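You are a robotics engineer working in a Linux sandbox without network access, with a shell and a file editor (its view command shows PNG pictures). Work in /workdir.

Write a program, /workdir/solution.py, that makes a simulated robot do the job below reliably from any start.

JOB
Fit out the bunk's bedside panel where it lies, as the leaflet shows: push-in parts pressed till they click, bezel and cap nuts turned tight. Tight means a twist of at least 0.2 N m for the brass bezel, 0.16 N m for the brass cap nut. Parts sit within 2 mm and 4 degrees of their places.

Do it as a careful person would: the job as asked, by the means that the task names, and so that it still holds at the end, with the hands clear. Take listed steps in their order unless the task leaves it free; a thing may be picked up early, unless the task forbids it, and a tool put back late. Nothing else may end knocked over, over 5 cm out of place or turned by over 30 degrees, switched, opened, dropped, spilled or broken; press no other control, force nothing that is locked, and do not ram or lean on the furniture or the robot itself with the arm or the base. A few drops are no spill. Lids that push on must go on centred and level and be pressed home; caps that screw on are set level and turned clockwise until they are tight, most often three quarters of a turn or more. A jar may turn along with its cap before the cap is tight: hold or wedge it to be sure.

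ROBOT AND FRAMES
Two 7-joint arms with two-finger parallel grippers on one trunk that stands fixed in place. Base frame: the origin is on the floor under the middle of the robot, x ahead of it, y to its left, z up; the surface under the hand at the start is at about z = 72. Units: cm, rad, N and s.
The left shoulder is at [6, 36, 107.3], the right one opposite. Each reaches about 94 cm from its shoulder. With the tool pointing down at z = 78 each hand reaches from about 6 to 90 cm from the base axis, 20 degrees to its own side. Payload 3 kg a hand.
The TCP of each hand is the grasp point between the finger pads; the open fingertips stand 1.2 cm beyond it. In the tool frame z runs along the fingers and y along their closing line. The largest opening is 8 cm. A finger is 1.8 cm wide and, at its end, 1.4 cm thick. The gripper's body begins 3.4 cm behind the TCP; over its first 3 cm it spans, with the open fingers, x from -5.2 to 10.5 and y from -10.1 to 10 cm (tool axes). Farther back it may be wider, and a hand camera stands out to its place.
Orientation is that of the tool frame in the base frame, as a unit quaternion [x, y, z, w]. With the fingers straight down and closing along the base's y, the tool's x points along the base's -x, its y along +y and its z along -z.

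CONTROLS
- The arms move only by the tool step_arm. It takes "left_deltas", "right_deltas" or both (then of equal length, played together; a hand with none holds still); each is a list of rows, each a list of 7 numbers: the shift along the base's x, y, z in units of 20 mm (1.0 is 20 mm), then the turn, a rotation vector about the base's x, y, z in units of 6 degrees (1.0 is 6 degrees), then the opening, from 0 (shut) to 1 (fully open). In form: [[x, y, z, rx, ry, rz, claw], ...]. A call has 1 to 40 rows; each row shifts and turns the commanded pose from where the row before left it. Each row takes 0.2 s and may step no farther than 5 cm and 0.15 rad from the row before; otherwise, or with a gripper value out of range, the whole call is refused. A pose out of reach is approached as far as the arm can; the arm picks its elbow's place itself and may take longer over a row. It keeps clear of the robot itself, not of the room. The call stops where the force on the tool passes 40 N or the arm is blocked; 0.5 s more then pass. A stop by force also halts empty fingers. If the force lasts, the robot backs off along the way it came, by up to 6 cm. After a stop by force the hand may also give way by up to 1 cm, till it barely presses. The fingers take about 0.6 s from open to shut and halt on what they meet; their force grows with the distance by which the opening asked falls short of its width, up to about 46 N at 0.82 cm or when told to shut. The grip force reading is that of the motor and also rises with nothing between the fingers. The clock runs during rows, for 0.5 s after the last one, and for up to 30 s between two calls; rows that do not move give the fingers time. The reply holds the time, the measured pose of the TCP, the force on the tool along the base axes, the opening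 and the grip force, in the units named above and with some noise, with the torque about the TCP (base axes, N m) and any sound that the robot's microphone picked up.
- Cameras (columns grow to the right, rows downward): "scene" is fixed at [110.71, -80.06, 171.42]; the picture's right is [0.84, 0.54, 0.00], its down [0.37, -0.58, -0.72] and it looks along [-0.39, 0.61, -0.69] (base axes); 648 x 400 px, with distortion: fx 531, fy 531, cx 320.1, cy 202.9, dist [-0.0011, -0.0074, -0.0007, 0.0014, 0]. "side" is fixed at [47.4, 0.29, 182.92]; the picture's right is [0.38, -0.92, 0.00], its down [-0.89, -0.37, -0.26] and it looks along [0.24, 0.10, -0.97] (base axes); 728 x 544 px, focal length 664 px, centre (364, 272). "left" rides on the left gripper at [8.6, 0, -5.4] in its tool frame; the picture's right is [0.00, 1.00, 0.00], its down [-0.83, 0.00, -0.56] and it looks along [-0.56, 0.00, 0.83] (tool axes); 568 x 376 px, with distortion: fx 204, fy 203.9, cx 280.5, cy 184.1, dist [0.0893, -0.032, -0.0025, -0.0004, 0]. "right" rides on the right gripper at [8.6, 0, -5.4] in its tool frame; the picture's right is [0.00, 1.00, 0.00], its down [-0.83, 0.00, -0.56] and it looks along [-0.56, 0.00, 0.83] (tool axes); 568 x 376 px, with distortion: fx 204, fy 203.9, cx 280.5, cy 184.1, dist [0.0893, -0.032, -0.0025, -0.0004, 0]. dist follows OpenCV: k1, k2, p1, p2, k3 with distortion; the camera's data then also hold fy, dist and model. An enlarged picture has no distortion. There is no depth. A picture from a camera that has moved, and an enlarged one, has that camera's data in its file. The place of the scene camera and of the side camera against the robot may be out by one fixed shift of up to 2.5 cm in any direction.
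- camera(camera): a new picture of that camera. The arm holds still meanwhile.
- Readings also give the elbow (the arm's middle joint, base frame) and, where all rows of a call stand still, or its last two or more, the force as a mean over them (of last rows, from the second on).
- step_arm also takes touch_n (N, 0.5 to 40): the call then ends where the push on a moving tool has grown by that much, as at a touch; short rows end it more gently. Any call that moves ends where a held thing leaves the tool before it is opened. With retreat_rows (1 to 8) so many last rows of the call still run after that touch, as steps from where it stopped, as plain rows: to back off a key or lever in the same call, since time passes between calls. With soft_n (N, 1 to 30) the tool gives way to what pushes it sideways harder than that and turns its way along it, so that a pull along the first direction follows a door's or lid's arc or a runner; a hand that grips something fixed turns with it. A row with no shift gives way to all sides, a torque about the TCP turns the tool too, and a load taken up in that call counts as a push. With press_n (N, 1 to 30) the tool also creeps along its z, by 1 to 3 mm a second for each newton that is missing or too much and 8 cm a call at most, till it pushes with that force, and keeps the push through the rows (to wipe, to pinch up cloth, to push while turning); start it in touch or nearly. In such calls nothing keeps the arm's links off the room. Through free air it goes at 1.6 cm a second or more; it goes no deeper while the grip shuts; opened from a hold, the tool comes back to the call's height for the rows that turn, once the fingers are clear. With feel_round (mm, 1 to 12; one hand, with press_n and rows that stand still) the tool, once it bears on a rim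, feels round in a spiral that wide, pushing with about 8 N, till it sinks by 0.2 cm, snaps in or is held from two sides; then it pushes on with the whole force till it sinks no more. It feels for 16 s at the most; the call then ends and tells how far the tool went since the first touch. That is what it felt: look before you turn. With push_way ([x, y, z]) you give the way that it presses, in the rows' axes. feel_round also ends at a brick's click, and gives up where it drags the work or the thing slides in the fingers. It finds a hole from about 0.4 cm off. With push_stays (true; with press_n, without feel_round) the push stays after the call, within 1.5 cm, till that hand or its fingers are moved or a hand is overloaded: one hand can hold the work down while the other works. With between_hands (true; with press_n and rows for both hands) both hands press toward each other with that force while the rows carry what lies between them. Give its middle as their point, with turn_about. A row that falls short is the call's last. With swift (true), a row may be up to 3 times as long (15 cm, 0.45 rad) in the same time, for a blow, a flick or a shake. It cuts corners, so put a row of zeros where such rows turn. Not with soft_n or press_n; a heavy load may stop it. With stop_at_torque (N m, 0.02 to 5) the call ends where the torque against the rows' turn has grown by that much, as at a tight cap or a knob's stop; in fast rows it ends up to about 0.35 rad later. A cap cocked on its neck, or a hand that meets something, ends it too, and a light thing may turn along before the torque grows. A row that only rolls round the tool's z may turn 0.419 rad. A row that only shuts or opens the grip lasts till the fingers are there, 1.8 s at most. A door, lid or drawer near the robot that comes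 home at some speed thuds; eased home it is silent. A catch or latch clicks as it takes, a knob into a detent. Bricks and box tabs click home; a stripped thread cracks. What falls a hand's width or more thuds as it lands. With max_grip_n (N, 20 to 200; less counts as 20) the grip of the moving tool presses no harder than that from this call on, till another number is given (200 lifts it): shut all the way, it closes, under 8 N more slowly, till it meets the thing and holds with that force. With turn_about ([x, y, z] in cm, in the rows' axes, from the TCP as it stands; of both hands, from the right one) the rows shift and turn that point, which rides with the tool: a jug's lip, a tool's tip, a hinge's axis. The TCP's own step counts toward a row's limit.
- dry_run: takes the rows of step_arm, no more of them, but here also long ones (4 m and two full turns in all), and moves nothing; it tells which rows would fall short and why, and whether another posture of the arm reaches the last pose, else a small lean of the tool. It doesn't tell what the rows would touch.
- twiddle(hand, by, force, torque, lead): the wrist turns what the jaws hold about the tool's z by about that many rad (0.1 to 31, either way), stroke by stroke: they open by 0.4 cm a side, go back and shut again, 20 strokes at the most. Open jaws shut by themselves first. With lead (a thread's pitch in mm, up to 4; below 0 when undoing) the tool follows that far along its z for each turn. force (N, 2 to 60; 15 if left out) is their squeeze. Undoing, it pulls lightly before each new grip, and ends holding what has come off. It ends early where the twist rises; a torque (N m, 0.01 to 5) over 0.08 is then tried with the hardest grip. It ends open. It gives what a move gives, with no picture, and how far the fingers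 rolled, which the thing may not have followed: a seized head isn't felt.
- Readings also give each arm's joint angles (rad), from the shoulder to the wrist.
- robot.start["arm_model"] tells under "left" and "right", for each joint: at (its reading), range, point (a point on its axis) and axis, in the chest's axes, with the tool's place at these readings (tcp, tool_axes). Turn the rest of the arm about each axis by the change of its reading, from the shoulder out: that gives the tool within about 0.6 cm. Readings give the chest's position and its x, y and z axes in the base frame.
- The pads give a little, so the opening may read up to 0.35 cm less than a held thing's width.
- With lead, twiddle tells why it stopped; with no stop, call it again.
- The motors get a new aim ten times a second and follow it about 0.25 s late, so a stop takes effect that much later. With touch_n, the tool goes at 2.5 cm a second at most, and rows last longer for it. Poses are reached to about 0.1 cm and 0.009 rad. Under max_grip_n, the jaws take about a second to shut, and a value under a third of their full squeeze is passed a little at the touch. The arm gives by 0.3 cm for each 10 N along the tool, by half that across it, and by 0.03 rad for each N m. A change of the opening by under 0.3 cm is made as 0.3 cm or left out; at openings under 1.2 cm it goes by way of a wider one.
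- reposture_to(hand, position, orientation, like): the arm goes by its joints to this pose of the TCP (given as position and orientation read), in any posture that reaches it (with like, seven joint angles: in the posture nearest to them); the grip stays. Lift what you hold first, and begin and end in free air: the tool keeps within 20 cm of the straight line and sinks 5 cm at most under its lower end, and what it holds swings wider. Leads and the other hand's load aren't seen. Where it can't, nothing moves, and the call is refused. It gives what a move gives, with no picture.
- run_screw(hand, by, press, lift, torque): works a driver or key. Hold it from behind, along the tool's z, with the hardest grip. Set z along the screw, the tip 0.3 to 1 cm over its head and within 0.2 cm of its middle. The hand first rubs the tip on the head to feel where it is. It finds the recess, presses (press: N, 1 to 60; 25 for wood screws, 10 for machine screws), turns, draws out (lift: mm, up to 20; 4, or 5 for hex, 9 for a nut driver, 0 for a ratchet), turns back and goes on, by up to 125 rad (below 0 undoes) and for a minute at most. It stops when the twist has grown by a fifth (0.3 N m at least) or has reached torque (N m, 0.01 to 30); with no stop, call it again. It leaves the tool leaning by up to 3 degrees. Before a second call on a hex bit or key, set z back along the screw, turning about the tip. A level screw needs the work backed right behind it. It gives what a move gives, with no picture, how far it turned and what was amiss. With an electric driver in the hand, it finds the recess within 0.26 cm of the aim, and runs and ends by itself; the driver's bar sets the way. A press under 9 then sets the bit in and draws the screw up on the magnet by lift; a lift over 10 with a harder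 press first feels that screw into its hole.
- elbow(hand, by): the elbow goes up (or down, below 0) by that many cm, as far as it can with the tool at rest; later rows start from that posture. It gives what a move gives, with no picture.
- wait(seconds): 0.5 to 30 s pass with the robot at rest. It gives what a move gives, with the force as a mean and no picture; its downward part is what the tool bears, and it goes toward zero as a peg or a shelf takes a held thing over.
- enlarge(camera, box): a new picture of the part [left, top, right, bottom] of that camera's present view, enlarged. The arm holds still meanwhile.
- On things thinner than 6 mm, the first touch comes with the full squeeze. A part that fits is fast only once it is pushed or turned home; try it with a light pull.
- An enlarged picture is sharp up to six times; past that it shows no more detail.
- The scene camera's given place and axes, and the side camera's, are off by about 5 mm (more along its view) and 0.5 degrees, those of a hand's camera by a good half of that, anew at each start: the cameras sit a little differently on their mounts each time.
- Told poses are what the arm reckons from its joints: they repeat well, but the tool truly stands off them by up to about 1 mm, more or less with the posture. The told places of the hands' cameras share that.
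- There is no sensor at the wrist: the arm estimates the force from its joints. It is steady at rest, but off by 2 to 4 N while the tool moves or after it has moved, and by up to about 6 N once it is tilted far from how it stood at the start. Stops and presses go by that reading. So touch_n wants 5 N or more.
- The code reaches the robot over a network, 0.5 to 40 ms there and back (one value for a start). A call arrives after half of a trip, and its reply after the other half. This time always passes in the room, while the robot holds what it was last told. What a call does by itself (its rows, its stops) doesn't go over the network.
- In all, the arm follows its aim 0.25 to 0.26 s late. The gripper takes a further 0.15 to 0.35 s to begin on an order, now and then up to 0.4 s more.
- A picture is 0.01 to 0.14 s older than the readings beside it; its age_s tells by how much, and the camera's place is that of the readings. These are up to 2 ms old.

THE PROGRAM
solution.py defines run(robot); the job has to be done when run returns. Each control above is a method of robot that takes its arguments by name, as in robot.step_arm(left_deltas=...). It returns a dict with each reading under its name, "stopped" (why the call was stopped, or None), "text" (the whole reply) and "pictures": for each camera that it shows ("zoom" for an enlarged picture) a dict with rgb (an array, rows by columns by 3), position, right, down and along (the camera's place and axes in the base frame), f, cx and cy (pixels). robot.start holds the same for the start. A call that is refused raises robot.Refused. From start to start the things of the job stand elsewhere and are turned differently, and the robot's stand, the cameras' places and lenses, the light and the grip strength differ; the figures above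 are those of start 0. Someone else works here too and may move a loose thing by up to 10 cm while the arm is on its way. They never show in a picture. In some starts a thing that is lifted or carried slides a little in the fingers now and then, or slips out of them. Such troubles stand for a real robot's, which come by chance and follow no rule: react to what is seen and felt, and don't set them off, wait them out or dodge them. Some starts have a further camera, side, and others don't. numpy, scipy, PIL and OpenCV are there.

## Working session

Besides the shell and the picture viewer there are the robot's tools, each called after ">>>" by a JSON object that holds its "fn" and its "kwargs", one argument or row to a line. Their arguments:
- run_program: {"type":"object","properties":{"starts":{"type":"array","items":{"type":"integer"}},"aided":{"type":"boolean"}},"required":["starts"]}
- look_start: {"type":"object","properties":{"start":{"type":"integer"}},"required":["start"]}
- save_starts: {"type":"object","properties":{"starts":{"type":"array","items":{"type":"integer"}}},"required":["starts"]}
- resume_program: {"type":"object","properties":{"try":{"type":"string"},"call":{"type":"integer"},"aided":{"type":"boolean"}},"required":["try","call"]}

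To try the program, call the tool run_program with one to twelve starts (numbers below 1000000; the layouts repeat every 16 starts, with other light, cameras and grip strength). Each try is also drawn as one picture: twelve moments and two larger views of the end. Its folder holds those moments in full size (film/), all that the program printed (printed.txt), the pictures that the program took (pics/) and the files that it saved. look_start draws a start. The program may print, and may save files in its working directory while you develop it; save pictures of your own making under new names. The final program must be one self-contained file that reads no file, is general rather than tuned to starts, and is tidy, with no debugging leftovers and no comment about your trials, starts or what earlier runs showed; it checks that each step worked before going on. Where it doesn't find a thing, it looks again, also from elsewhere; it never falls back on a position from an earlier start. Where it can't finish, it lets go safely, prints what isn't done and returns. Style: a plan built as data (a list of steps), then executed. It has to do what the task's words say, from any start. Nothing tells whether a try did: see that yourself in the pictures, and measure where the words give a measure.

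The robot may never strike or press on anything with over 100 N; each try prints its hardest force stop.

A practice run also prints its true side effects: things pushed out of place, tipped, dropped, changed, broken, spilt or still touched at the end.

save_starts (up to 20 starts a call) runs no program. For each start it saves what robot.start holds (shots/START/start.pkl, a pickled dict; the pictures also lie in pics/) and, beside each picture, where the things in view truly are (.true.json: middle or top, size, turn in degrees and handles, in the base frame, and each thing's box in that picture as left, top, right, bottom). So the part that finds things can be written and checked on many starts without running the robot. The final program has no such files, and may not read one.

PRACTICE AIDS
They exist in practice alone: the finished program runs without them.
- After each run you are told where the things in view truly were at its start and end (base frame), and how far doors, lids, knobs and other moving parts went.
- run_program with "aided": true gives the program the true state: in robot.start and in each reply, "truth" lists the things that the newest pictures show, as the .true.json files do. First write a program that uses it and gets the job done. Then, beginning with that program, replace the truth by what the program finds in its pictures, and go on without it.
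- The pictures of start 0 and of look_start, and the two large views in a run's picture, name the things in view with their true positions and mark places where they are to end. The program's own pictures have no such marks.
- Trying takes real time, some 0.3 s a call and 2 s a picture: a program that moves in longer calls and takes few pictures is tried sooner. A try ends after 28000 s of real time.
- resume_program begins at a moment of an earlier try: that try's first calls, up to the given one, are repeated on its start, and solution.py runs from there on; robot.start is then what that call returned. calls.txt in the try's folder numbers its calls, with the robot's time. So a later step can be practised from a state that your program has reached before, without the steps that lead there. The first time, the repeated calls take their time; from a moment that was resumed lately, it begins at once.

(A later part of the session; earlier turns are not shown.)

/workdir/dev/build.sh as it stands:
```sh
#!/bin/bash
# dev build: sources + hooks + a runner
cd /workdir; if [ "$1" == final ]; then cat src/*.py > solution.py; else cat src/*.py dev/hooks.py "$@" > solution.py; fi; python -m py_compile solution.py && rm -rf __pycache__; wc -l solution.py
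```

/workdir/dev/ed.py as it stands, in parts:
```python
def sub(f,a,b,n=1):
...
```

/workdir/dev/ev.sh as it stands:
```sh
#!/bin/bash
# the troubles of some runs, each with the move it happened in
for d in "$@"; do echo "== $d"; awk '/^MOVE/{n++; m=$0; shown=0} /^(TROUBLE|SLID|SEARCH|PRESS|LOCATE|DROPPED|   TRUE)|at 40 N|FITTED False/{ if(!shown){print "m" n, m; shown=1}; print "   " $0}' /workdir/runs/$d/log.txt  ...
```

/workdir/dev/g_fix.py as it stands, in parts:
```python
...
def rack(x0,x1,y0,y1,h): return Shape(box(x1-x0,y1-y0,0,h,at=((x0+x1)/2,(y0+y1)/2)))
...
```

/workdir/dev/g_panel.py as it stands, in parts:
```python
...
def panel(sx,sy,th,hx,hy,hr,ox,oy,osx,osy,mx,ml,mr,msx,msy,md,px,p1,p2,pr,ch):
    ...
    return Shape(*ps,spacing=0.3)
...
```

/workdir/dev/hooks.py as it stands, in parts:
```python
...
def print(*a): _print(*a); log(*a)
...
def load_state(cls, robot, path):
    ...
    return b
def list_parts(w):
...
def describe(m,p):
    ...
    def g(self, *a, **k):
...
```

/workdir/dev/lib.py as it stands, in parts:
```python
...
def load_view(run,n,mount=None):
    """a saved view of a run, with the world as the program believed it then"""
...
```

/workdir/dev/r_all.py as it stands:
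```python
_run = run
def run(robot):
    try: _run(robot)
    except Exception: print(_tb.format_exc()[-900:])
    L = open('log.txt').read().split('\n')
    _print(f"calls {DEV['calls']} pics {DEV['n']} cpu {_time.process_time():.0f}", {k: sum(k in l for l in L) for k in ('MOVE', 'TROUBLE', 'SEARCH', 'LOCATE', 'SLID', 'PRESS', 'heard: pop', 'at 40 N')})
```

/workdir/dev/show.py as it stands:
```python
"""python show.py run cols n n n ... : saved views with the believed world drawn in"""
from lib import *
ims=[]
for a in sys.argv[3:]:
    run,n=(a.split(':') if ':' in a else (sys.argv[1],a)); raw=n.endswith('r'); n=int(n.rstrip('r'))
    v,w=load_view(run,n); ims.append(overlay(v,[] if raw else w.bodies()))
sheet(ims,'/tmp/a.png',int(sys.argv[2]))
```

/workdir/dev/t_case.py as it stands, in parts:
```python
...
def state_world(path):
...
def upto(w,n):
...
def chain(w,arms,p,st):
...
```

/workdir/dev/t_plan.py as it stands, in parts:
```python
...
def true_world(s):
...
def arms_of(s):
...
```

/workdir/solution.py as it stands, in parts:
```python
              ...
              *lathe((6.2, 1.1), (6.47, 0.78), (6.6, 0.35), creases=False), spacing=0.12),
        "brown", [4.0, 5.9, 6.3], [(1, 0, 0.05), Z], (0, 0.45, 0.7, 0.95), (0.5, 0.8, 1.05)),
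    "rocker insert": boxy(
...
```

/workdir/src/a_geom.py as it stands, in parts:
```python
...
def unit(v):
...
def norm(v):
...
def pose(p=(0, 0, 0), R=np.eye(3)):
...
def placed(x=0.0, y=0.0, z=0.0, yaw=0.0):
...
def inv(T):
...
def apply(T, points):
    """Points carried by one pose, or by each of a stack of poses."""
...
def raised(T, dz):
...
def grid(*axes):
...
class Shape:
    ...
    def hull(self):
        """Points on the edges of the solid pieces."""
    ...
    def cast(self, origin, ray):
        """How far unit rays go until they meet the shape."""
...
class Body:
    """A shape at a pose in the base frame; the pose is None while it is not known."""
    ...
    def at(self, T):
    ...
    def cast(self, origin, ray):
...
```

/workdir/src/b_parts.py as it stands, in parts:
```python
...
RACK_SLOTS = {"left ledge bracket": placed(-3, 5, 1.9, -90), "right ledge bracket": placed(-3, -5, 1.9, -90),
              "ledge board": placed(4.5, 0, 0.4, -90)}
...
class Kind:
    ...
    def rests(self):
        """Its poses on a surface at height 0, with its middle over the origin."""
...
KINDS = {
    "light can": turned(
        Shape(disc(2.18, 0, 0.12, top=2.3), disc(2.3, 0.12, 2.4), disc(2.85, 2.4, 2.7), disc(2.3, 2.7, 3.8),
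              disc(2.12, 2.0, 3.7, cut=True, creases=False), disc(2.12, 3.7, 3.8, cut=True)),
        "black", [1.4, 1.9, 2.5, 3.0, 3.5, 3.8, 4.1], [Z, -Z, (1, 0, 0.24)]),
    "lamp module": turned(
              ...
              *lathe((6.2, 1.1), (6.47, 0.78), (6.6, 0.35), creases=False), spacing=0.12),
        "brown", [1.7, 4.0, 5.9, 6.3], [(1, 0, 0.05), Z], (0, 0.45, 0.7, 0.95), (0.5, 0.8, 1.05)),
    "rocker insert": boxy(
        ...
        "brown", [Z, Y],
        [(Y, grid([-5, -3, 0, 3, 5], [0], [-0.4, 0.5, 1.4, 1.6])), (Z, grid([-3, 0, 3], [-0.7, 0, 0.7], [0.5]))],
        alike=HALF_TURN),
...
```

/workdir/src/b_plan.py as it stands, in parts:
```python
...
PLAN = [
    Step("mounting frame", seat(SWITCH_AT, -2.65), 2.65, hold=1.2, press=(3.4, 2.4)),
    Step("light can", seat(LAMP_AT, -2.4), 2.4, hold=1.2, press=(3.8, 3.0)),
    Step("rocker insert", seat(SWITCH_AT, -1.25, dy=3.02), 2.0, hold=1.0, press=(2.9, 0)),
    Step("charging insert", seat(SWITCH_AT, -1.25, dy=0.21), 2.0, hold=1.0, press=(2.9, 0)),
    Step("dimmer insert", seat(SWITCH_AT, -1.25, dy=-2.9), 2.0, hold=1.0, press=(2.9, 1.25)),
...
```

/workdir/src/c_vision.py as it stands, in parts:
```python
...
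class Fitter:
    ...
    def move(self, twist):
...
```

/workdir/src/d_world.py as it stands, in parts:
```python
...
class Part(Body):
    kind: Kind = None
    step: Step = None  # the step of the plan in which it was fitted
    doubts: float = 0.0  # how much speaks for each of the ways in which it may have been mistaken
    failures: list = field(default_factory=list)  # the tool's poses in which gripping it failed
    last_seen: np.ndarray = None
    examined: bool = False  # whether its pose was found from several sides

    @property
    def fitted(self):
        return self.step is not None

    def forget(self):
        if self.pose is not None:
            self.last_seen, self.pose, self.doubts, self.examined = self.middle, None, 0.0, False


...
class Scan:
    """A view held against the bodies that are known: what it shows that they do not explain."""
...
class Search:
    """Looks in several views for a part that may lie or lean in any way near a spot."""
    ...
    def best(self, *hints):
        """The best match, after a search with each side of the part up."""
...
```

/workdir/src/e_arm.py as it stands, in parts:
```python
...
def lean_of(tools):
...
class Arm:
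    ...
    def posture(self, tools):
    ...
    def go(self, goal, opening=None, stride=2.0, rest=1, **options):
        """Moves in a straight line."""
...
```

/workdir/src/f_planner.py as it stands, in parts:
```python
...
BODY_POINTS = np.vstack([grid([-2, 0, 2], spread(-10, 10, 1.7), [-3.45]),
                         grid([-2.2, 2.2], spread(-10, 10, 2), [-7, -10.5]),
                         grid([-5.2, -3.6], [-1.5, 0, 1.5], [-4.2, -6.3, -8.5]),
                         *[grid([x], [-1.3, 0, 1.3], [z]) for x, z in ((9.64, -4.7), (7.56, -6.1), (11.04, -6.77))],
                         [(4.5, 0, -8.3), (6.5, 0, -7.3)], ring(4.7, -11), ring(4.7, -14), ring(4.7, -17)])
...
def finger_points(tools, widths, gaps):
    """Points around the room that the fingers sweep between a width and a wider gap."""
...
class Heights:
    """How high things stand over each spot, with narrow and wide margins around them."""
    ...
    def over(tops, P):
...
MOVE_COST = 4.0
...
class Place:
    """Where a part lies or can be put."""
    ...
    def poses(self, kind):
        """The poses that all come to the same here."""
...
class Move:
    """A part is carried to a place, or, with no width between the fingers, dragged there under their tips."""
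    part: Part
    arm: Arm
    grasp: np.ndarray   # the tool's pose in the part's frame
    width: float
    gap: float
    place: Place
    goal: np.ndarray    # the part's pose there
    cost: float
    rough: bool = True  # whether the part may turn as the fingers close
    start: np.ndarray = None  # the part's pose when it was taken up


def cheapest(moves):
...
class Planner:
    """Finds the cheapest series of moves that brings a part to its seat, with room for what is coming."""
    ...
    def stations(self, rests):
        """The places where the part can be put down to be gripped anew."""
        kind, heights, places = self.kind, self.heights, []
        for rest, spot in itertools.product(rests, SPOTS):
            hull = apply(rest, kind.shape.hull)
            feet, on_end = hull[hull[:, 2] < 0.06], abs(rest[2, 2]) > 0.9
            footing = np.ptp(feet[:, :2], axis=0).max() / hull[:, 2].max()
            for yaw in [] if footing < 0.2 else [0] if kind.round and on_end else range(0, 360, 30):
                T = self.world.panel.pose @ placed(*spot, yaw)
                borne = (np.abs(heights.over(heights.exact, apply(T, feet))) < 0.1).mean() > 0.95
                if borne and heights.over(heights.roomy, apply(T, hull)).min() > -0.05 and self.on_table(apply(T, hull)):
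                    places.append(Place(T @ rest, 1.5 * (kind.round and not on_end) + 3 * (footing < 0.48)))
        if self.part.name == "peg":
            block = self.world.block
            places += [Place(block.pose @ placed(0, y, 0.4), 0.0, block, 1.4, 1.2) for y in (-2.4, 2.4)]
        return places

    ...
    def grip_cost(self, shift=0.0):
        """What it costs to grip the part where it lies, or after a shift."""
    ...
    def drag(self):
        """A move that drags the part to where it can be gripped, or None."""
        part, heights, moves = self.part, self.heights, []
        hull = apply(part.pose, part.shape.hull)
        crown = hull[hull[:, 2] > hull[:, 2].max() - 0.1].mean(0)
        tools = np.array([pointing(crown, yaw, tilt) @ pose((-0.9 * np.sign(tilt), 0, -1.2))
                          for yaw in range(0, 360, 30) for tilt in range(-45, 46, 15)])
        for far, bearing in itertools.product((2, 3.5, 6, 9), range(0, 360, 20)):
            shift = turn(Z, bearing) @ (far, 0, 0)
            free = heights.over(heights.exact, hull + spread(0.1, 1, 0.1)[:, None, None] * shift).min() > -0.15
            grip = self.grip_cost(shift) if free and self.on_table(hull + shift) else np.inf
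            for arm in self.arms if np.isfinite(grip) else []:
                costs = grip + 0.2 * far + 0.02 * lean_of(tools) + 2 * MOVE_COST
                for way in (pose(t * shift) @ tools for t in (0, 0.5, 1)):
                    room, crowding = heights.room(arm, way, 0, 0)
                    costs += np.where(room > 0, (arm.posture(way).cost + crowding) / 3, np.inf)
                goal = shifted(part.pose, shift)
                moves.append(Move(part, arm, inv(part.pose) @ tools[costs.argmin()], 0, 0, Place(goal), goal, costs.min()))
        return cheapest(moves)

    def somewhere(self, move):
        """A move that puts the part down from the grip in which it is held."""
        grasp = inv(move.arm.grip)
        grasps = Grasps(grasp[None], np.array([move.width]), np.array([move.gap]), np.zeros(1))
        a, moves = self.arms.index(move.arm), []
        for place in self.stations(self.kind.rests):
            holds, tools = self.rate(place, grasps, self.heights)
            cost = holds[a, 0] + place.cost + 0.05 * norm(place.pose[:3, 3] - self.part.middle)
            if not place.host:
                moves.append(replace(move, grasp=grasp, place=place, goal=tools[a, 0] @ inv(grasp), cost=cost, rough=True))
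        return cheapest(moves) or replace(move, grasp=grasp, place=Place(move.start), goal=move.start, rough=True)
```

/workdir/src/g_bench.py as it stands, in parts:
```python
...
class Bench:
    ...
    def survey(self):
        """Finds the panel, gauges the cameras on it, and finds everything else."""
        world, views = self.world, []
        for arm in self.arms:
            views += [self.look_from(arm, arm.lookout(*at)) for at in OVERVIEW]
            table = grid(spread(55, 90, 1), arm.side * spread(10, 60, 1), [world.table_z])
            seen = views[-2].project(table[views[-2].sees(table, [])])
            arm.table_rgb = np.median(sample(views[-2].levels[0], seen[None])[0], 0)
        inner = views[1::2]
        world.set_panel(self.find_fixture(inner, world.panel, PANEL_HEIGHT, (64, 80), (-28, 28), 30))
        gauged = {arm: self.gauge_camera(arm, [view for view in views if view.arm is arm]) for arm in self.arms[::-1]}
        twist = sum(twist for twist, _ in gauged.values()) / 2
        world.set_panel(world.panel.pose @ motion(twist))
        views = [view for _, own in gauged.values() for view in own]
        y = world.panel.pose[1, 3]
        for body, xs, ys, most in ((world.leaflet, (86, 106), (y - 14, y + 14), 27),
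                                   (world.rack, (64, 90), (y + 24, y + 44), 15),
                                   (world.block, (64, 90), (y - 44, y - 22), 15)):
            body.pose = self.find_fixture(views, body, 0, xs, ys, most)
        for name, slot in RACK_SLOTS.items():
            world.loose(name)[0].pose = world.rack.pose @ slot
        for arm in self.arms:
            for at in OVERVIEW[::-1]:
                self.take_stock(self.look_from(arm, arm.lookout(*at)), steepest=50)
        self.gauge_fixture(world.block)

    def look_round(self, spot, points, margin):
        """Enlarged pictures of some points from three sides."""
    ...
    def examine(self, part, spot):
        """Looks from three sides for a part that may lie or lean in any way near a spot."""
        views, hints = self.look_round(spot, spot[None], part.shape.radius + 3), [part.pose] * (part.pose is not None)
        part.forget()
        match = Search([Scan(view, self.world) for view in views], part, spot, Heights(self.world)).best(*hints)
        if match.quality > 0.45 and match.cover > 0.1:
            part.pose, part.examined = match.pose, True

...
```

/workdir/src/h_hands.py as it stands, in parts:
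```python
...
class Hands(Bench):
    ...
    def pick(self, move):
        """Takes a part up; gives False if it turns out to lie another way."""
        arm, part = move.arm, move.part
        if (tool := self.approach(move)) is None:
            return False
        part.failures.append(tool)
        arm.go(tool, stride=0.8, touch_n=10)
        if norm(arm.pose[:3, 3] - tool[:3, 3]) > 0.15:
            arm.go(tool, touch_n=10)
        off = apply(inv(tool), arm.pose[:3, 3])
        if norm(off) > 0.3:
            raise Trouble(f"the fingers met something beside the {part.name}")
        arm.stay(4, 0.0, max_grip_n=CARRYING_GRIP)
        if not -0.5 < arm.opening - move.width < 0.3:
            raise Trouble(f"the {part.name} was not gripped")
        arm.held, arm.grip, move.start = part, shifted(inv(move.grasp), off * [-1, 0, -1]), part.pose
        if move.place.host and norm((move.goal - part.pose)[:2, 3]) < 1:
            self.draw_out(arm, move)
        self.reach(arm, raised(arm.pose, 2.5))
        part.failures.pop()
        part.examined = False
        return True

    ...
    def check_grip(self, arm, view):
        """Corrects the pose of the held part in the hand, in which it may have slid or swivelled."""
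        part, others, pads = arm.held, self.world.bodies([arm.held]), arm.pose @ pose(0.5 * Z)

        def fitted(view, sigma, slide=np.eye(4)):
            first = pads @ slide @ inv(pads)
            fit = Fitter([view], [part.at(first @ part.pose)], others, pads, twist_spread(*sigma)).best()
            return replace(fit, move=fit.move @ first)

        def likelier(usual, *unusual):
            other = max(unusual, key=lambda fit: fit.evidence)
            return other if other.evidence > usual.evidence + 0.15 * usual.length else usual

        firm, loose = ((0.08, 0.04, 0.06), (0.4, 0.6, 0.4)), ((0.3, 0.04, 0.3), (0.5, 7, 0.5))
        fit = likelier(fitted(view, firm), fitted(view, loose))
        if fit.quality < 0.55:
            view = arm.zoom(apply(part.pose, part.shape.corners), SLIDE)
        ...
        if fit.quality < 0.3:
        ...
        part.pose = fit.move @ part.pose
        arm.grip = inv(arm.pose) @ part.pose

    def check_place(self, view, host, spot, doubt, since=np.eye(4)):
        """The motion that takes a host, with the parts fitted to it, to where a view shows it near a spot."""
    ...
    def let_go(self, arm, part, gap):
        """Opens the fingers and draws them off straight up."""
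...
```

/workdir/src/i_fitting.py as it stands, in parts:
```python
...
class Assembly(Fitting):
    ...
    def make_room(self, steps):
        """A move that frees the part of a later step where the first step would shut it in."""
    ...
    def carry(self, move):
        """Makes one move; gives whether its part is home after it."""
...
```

```bash
cd /workdir/dev && cat > t_x.py <<'E'
from t_case import *
w=state_world('/tmp/s17.state'); arms=arms_of(1); p=w.parts[16]; print(p.middle)
for coming in ([],[Body('',KINDS[PLAN[0].part].shape,'',w.panel.pose@PLAN[0].seat)]):
  P=Planner(w,arms,p,PLAN[16],coming); g=P.grasps; H=P.heights; arm=arms[1]
  tools=(Place(p.pose).poses(p.kind)[:,None]@g.tools); sh=tools.shape[:2]; tools=tools.reshape(-1,4,4); gi=np.tile(np.arange(sh[1]),sh[0])
  ok=(lean_of(tools)<61)&(abs(tools[:,2,1])<0.55); tools,gi=tools[ok],gi[ok]
  c=arm.posture(tools).cost; tools,gi=tools[np.isfinite(c)],gi[np.isfinite(c)]
  f=finger_points(tools,g.widths[gi],g.gaps[gi]); tips=H.over(H.tight,f).min(1); body=H.over(H.roomy,apply(tools,BODY_POINTS)).min(1)
  o=np.argsort(-np.minimum(tips-.1,body-.25))[:4]
  for i in o: print(np.round(g.tools[gi[i],:3,3],2),'gap',g.gaps[gi[i]].round(1),np.round(tools[i,:3,3],1),'lean',lean_of(tools[i]).round(),'roll',tools[i,2,1].round(2),'tips',tips[i].round(2),'body',body[i].round(2))
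  print(P.grip_cost())
E
python t_x.py
```

```text
[83.759 -6.834 72.879]
[0.7 0.  1.7] gap 3.2 [83.2 -5.3 73.5] lean 31.0 roll -0.26 tips -0.66 body 0.11
[0.7 0.  1.7] gap 3.2 [83.2 -5.3 73.5] lean 31.0 roll 0.26 tips -0.66 body 0.11
[0.  0.  1.7] gap 3.2 [83.4 -5.3 72.8] lean 15.0 roll -0.26 tips -1.11 body 0.37
[0.  0.  1.7] gap 3.2 [83.4 -5.3 72.8] lean 15.0 roll 0.26 tips -1.11 body 0.37
inf
[0.7 0.  1.7] gap 3.2 [83.2 -5.3 73.5] lean 31.0 roll -0.26 tips -0.66 body 0.11
[0.7 0.  1.7] gap 3.2 [83.2 -5.3 73.5] lean 31.0 roll 0.26 tips -0.66 body 0.11
[0.  0.  1.7] gap 3.2 [83.4 -5.3 72.8] lean 15.0 roll -0.26 tips -1.11 body 0.37
[0.  0.  1.7] gap 3.2 [83.4 -5.3 72.8] lean 15.0 roll 0.26 tips -1.11 body 0.37
inf
```

```bash
cd /workdir/dev && sed -i 's/^w=state_world/import lib, t_case, t_plan\nlib.SPINS=np.array([placed(yaw=y) for y in np.arange(0,360,float(sys.argv[1]))])\nw=state_world/; s/for coming in .*/for coming in ([],):/' t_x.py && python t_x.py 7.5; python t_x.py 3
```

```text
[83.759 -6.834 72.879]
[0.7 0.  1.7] gap 3.2 [83.2 -5.3 73.5] lean 31.0 roll 0.26 tips -0.66 body 0.11
[0.7 0.  1.7] gap 3.2 [83.2 -5.3 73.5] lean 31.0 roll -0.26 tips -0.66 body 0.11
[0.95 0.   1.7 ] gap 3.2 [83.  -5.3 73.7] lean 29.0 roll -0.38 tips -0.72 body -0.77
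[0.7 0.  1.7] gap 3.2 [83.1 -5.3 73.4] lean 34.0 roll -0.38 tips -1.0 body -0.83
inf
[83.759 -6.834 72.879]
[0.95 0.   1.7 ] gap 3.2 [83.1 -5.3 73.7] lean 25.0 roll -0.31 tips -0.51 body 0.07
[0.95 0.   1.7 ] gap 3.2 [83.1 -5.3 73.7] lean 27.0 roll -0.36 tips -0.65 body -0.49
[0.7 0.  1.7] gap 3.2 [83.2 -5.3 73.5] lean 31.0 roll 0.26 tips -0.66 body 0.11
[0.7 0.  1.7] gap 3.2 [83.2 -5.3 73.5] lean 31.0 roll -0.26 tips -0.66 body 0.11
inf
```

```bash
cd /workdir/dev && awk '/^MOVE/{n++} n==18||n==19' ../runs/031_start17/log.txt | sed 's/ M\[[^]]*\]//; s/  */ /g; s/the commanded pose.*//' | cut -c1-190 | sed -n '1p;12,32p'; python show.py 031_start17 3 125 130 131 132 133 134
```

```text
MOVE brass bezel l g[0.95 2.8 1.48] w2.99 | [78.21 47.58 79.74] y75.1 t-0.0 r-0.2 -> put [63.54 32.52 80.86] y0.6 t-10.1 r0.2 cost 22.2 ROUGH
 #480 941s l step2 -> [78.19 47.65 82.13] y75.2 t-0.2 r-0.6 w2.93 F[ 0.9 1.7 -1.8] 
 #481 942s l step4 -> [78.19 47.63 89.49] y75.2 t-0.2 r-0.6 w2.93 F[ 0.1 0. -0.4] 
 #482 945s l step13 -> [63.55 32.51 83.62] y0.6 t-10.0 r0.0 w2.93 F[ 1.5 0.2 -3.4] 
 #483 946s l step2 -> [63.55 32.52 83.61] y0.7 t-10.0 r0.1 w2.93 F[ 1.6 0.4 -3.1] 
 #484 948s l step9 {'touch_n': 7} -> [63.56 32.49 80.84] y0.7 t-10.1 r0.1 w2.93 F[0.9 0.7 3. ] 
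 let go at [-8.98 14.48 2.89] tilt90.0
 #485 950s l step3 -> [63.56 32.48 80.62] y0.2 t-10.1 r0.1 w4.03 F[ 0.6 0.6 -0.2] 
 #486 951s l step2 -> [63.5 32.51 83.46] y0.2 t-10.1 r0.2 w4.03 F[ 1.4 1.1 -0.3] heard: thud
MOVE brass bezel l g[-0. 0. 1.8] w5.80 | [62.97 32.8 77.96] y90.0 t-60.0 r0.0 -> put [65.96 54.52 73.72] y-45.0 t30.0 r0.0 cost 11.9
 #487 955s l step2 -> [63.5 32.52 84.57] y0.2 t-10.1 r0.2 w4.03 F[ 0. 0. -1.6] heard: thud
 #488 960s l step21 -> [63. 32.86 84.93] y90.0 t-60.1 r0.3 w8.02 F[ 0.2 -0.5 1. ] 
 #489 v130 l zoom4.3 
 fit ['brass bezel'] views[130] shift[0.14 0.25 0. ] turn[ 0.02 -0. -0.04] q0.34 len1023 
TROUBLE in sight : the brass bezel is not where it was
RECOVER
 #490 963s l step10 -> [63. 32.84 84.94] y90.0 t-60.1 r0.3 w8.02 F[ 0.3 -0.6 0.9] 
 #491 964s l step3 -> [63. 32.84 84.94] y90.0 t-60.1 r0.3 w8.02 F[ 0.3 -0.8 0.9] 
 #492 966s l step4 -> [62.98 32.81 93.02] y90.0 t-60.0 r0.2 w8.02 F[ 1.4 0.3 -0.7] 
 #493 967s l step2 -> [62.98 32.81 92.99] y90.0 t-60.1 r0.3 w8.02 F[ 1.3 0.7 -0.6] 
FORGET brass bezel [63.11 32.73 77.96]
 #494 v131 l zoom1.0 
```

View /tmp/a.png

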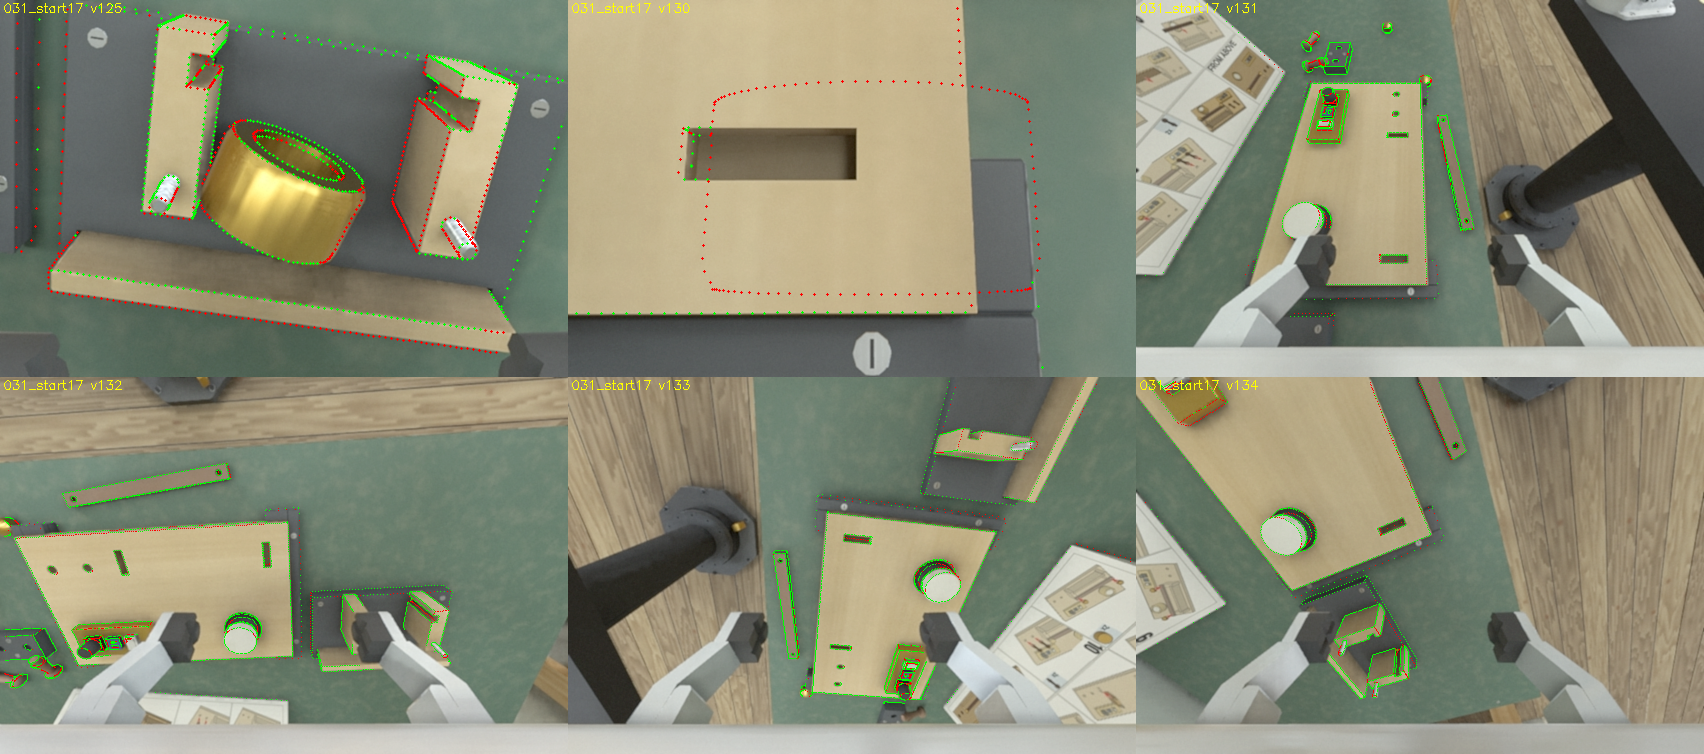

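```bash
cd /workdir/dev && python - <<'E'
from ed import *
sub('b_parts.py','"brown", [1.7, 4.0, 5.9, 6.3],','"brown", [4.0, 5.9, 6.3],')
sub('b_parts.py','grid([-5, -3, 0, 3, 5], [0], [-0.4, 0.5, 1.4, 1.6])), (Z, grid([-3, 0, 3], [-0.7, 0, 0.7], [0.5]))],',
 'grid([-9, -7, -5, -3, 0, 3, 5, 7, 9], [0], [-0.4, 0.5, 1.4, 1.6])),\n         (Z, grid([-3, 0, 3], [-0.7, 0, 0.7], [0.5]))],')
sub('d_world.py',"    last_seen: np.ndarray = None\n","    last_seen: np.ndarray = None\n    former: np.ndarray = None  # its pose before it was last taken up\n")
sub('g_bench.py',"""        for name, slot in RACK_SLOTS.items():
""","""        world.rack.colour = "black"  # from now on the wooden parts in it count by themselves
        for name, slot in RACK_SLOTS.items():
""")
sub('g_bench.py',"""        views, hints = self.look_round(spot, spot[None], part.shape.radius + 3), [part.pose] * (part.pose is not None)
""","""        views = self.look_round(spot, spot[None], part.shape.radius + 3)
        hints = [T for T in (part.pose, part.former) if T is not None and norm(part.at(T).middle - spot) < 7]
""")
sub('f_planner.py',"    start: np.ndarray = None  # the part's pose when it was taken up\n","")
sub('f_planner.py',"""        return cheapest(moves) or replace(move, grasp=grasp, place=Place(move.start), goal=move.start, rough=True)""",
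"""        back = self.part.former
        return cheapest(moves) or replace(move, grasp=grasp, place=Place(back), goal=back, rough=True)""")
sub('h_hands.py',"arm.held, arm.grip, move.start = part,","arm.held, arm.grip, part.former = part,")
sub('f_planner.py',"""            for yaw in [] if footing < 0.2 else [0] if kind.round and on_end else range(0, 360, 30):
                T = self.world.panel.pose @ placed(*spot, yaw)
""","""            rolls = kind.round and not on_end
            for yaw in [] if footing < 0.2 else [0] if kind.round and on_end else range(0, 360, 30):
                T = self.world.panel.pose @ placed(*spot, yaw)
                towards_edge = abs((T @ rest)[1, 2]) * (self.part.name != "peg")
""")
sub('f_planner.py',"places.append(Place(T @ rest, 1.5 * (kind.round and not on_end) + 3 * (footing < 0.48)))",
"places.append(Place(T @ rest, rolls * (1.5 + 12 * towards_edge) + 3 * (footing < 0.48)))")
sub('h_hands.py',"""        arm.grip = inv(arm.pose) @ part.pose
        self.let_go(arm, part, move.gap)
""","""        arm.go(raised(arm.pose, 0.15))
        arm.grip = inv(arm.pose) @ part.pose
        self.let_go(arm, part, move.gap)
""")
sub('f_planner.py',"""        crown = hull[hull[:, 2] > hull[:, 2].max() - 0.1].mean(0)
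""","""        depths = part.cast(part.middle + grid([-0.7, 0, 0.7], [-0.7, 0, 0.7], [20]), np.tile(-Z, (9, 1)))
        crown = part.middle + max(20 - depths.min(), 0) * Z
""")
sub('f_planner.py',"""                costs = grip + 0.2 * far + 0.02 * lean_of(tools) + 2 * MOVE_COST
""","""                costs = grip + 0.2 * far + 0.15 * np.ptp(hull @ unit(shift)) + 2 * MOVE_COST + awkward
""")
sub('f_planner.py',"""        for far, bearing in itertools.product((2, 3.5, 6, 9), range(0, 360, 20)):
""","""        awkward = 0.02 * lean_of(tools) + 0.5 * np.minimum(np.ptp(tools[:, :3, 1] @ hull.T, axis=1), 7)
        for far, bearing in itertools.product((2, 3.5, 6, 9), range(0, 360, 20)):
""")
E
cat > t_x.py <<'E'
from t_case import *
w=state_world('/tmp/s17.state'); arms=arms_of(1); p=w.parts[16]
m=Planner(w,arms,p,PLAN[0]).drag(); print(describe(m,p))
w=upto(true_world(10),10); p=w.parts[13]; m=Planner(w,arms_of(10),p,PLAN[10],[Body('',KINDS[PLAN[10].part].shape,'',w.panel.pose@PLAN[10].seat)]).drag(); print(describe(m,p))
v,w=load_view('031_start9',196); arms=arms_of(9); p=w.parts[13]
p.pose=Search([Scan(load_view('031_start9',n)[0],w) for n in (194,195,196)],p,np.array([65.7,-1.4,78.6]),Heights(w,[p])).best().pose if p.forget() is None else 0
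chain(w,arms,p,PLAN[13])
w=upto(true_world(0),13); p=w.parts[13]; p.pose=placed(60,-35,72,20)@p.kind.rests[1]
for q in w.parts[14:]: q.pose=None
m=Planner(w,arms_of(0),p,PLAN[13]).drag(); print(describe(m,p))
E
python t_x.py; python t_rests.py 9 8 2>&1 | tail -12
```

```text
r g[ 2.08 -0.13  3.53] w0.00 | [83.9 -6.9 75. ] yaw150 tilt-30 slack1.23 -> DRAG [ 84.5 -10.4  75. ] yaw150 tilt-30 slack1.96 cost 16.3 ROUGH
l g[0.  0.  2.2] w0.00 | [57.9 -6.8 74.2] yaw-90 tilt-0 slack12.18 -> DRAG [55.9 -6.8 74.2] yaw-90 tilt-0 slack13.67 cost 11.1 ROUGH
  book bar     l g[9.  0.  1.6] w1.80 | [65.4  7.3 82.1] yaw92 tilt-30 slack16.57 -> put [61.5 21.7 73.6] yaw-120 tilt-45 slack19.34 cost 17.9 roll-0 0.3s
  book bar     l g[-3.  -0.   1.6] w1.80 | [67.5 32.1 73.6] yaw-120 tilt0 slack17.49 -> SEAT [67.3 -0.5 81.7] yaw-90 tilt0 slack9.19 cost 5.3 roll0 0.0s
r g[-0.55  2.29  0.6 ] w0.00 | [ 59.5 -35.3  75.2] yaw30 tilt-15 slack21.15 -> DRAG [ 64.  -43.1  75.2] yaw30 tilt-15 slack16.67 cost 14.7 ROUGH
brass bezel [0. 0. 1.] (70, -30) 10 6
brass bezel [0. 0. 1.] (68, 2) 6
brass bezel [ 0.  0. -1.] (70, -30) 24 13 6
brass bezel [ 0.  0. -1.] (68, 2) 24 13 6
brass bezel [1. 0. 0.] (70, -30) 22 12 6
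brass bezel [1. 0. 0.] (68, 2) 12 6
dimmer knob [0. 0. 1.] (70, -30) 5
dimmer knob [0. 0. 1.] (68, 2) 5
dimmer knob [ 0.  0. -1.] (70, -30) 22 13 5
dimmer knob [ 0.  0. -1.] (68, 2) 22 13 5
dimmer knob [1. 0. 0.] (70, -30) 19 13 5
dimmer knob [1. 0. 0.] (68, 2) 13 5
```

```bash
cd /workdir && grep "STATE s0\|STATE s10 " runs/031_start17/log.txt runs/031_start3/log.txt runs/031_start31/log.txt; cat > dev/r_tmp.py <<'E'
def run(robot):
    b = load_state(Assembly, robot, '/workdir/runs/031_start17/s0.state')
    for i in range(4):
        m = b.make_room(PLAN)
        if not m: break
        b.carry(m)
    list_parts(b.world)
E
dev/build.sh dev/r_tmp.py dev/r_all.py
```

```text
runs/031_start17/log.txt:STATE s0 after call 58
runs/031_start3/log.txt:STATE s0 after call 59
runs/031_start3/log.txt:STATE s10 after call 436
runs/031_start31/log.txt:STATE s0 after call 61
runs/031_start31/log.txt:STATE s10 after call 560
2413 solution.py
```

>>> {"fn": "resume_program", "kwargs": {
  "try": "031_start17",
  "call": 58
}}

```text
start 17: the program ran to its end; ended at 179 s after 20 calls; force stops 0; side effects: none; picture: runs/032_start17/film.png
truly, at the start (base frame, cm): opal lens middle [58.5, 49.0, 72.6], turned -79.0 degrees; ledge board middle [83.4, 48.5, 74.9], turned -90.0 degrees; book bar middle [55.5, 16.1, 72.5], turned -84.0 degrees; light can middle [61.8, 40.4, 73.9], turned -118.0 degrees; lamp module middle [67.8, 55.6, 73.4], turned 9.0 degrees; brass bezel middle [93.2, 45.5, 73.5], turned 28.0 degrees; mounting frame middle [57.5, -14.7, 73.7], turned 84.0 degrees; rocker insert middle [65.1, -35.4, 72.8], turned 107.0 degrees; charging insert middle [73.0, -19.3, 73.0], turned 87.0 degrees; dimmer insert middle [64.4, -29.3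, 73.2], turned -94.0 degrees; switch cover middle [68.6, -9.4, 72.6], turned -122.0 degrees; dimmer knob middle [64.3, -20.4, 72.8], turned 38.0 degrees; left ledge bracket middle [75.9, 53.5, 76.7], turned -90.0 degrees; brass cap nut middle [69.0, -25.6, 72.9], turned -91.0 degrees; right ledge bracket middle [75.9, 43.5, 76.7], turned -90.0 degrees; brass cap nut middle [59.7, -4.9, 72.9], turned -109.0 degrees
truly, at the end (base frame, cm): opal lens middle [58.5, 49.0, 72.6], turned -79.0 degrees; ledge board middle [83.4, 48.5, 74.9], turned -90.0 degrees; book bar middle [55.5, 16.1, 72.5], turned -84.0 degrees; light can middle [61.8, 40.4, 73.9], turned -118.0 degrees; lamp module middle [67.8, 55.6, 73.4], turned 9.0 degrees; brass bezel middle [93.2, 45.5, 73.5], turned 28.0 degrees; mounting frame middle [57.5, -14.7, 73.7], turned 84.0 degrees; rocker insert middle [65.1, -35.4, 72.8], turned 107.0 degrees; charging insert middle [73.0, -19.3, 73.0], turned 87.0 degrees; dimmer insert middle [64.4, -29.3, 73.2], turned -94.0 degrees; switch cover middle [68.6, -9.4, 72.6], turned -122.0 degrees; dimmer knob middle [64.3, -20.4, 72.8], turned 38.0 degrees; left ledge bracket middle [75.9, 53.5, 76.7], turned -90.0 degrees; brass cap nut middle [69.0, -25.6, 72.9], turned -91.0 degrees; right ledge bracket middle [75.9, 43.5, 76.7], turned -90.0 degrees; brass cap nut middle [59.7, -4.9, 72.9], turned -109.0 degrees
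calls 78 pics 41 cpu 22 {'MOVE': 1, 'TROUBLE': 0, 'SEARCH': 0, 'LOCATE': 1, 'SLID': 0, 'PRESS': 0, 'heard: pop': 0, 'at 40 N': 0}
```

```bash
cd /workdir && N=40 W=190 dev/ev.sh 032_start17; grep -E "^   peg|touch_n|press_n" runs/032_start17/log.txt | cut -c1-150; dev/build.sh dev/r_all.py
```

```text
== 032_start17
m1 MOVE peg r g[ 2.08 -0.13 3.53] w0.00 | [83.91 -6.92 74.97] y150.0 t-30.0 r0.0 -> DRAG [ 84.52 -10.37 74.97] y150.0 t-30.0 r0.0 cost 16.3 ROUGH
 LOCATE peg v[39, 40, 41] -> [84.11 -8.83 72.88] up[ 1. -0. 0.05] x105 z-75 score17.7 cover0.45 q0.78 9.2s
   #65 155s r step5 {'touch_n': 7} -> [84.   -6.84 74.97] y150.4 t-30.1 r0.1 w0.00 F[ 0.5 -1.6  2.7] M[ 0.06 -0.04  0.03] 
   #66 157s r step5 {'press_n': 7, 'push_way': [0, 0, -1]} -> [83.99 -6.84 74.96] y150.3 t-30.2 r-0.1 w0.00 F[-0.5 -2.4  7.6] M[ 0.04 -0.02 -0.02] 
   #67 160s r step13 {'press_n': 7, 'push_way': [0, 0, -1]} -> [84.55 -9.89 75.08] y150.6 t-30.2 r-0.1 w0.00 F[-3.   4.1  7.5] M[-0.03  0.03 -0.04] 
   peg [84.11 -8.83 72.88] up[ 1.   -0.    0.05] x105 z-75
   peg [ 87.7  -19.64  72.88] up[1.   0.   0.05] x-103 z77
2406 solution.py
```

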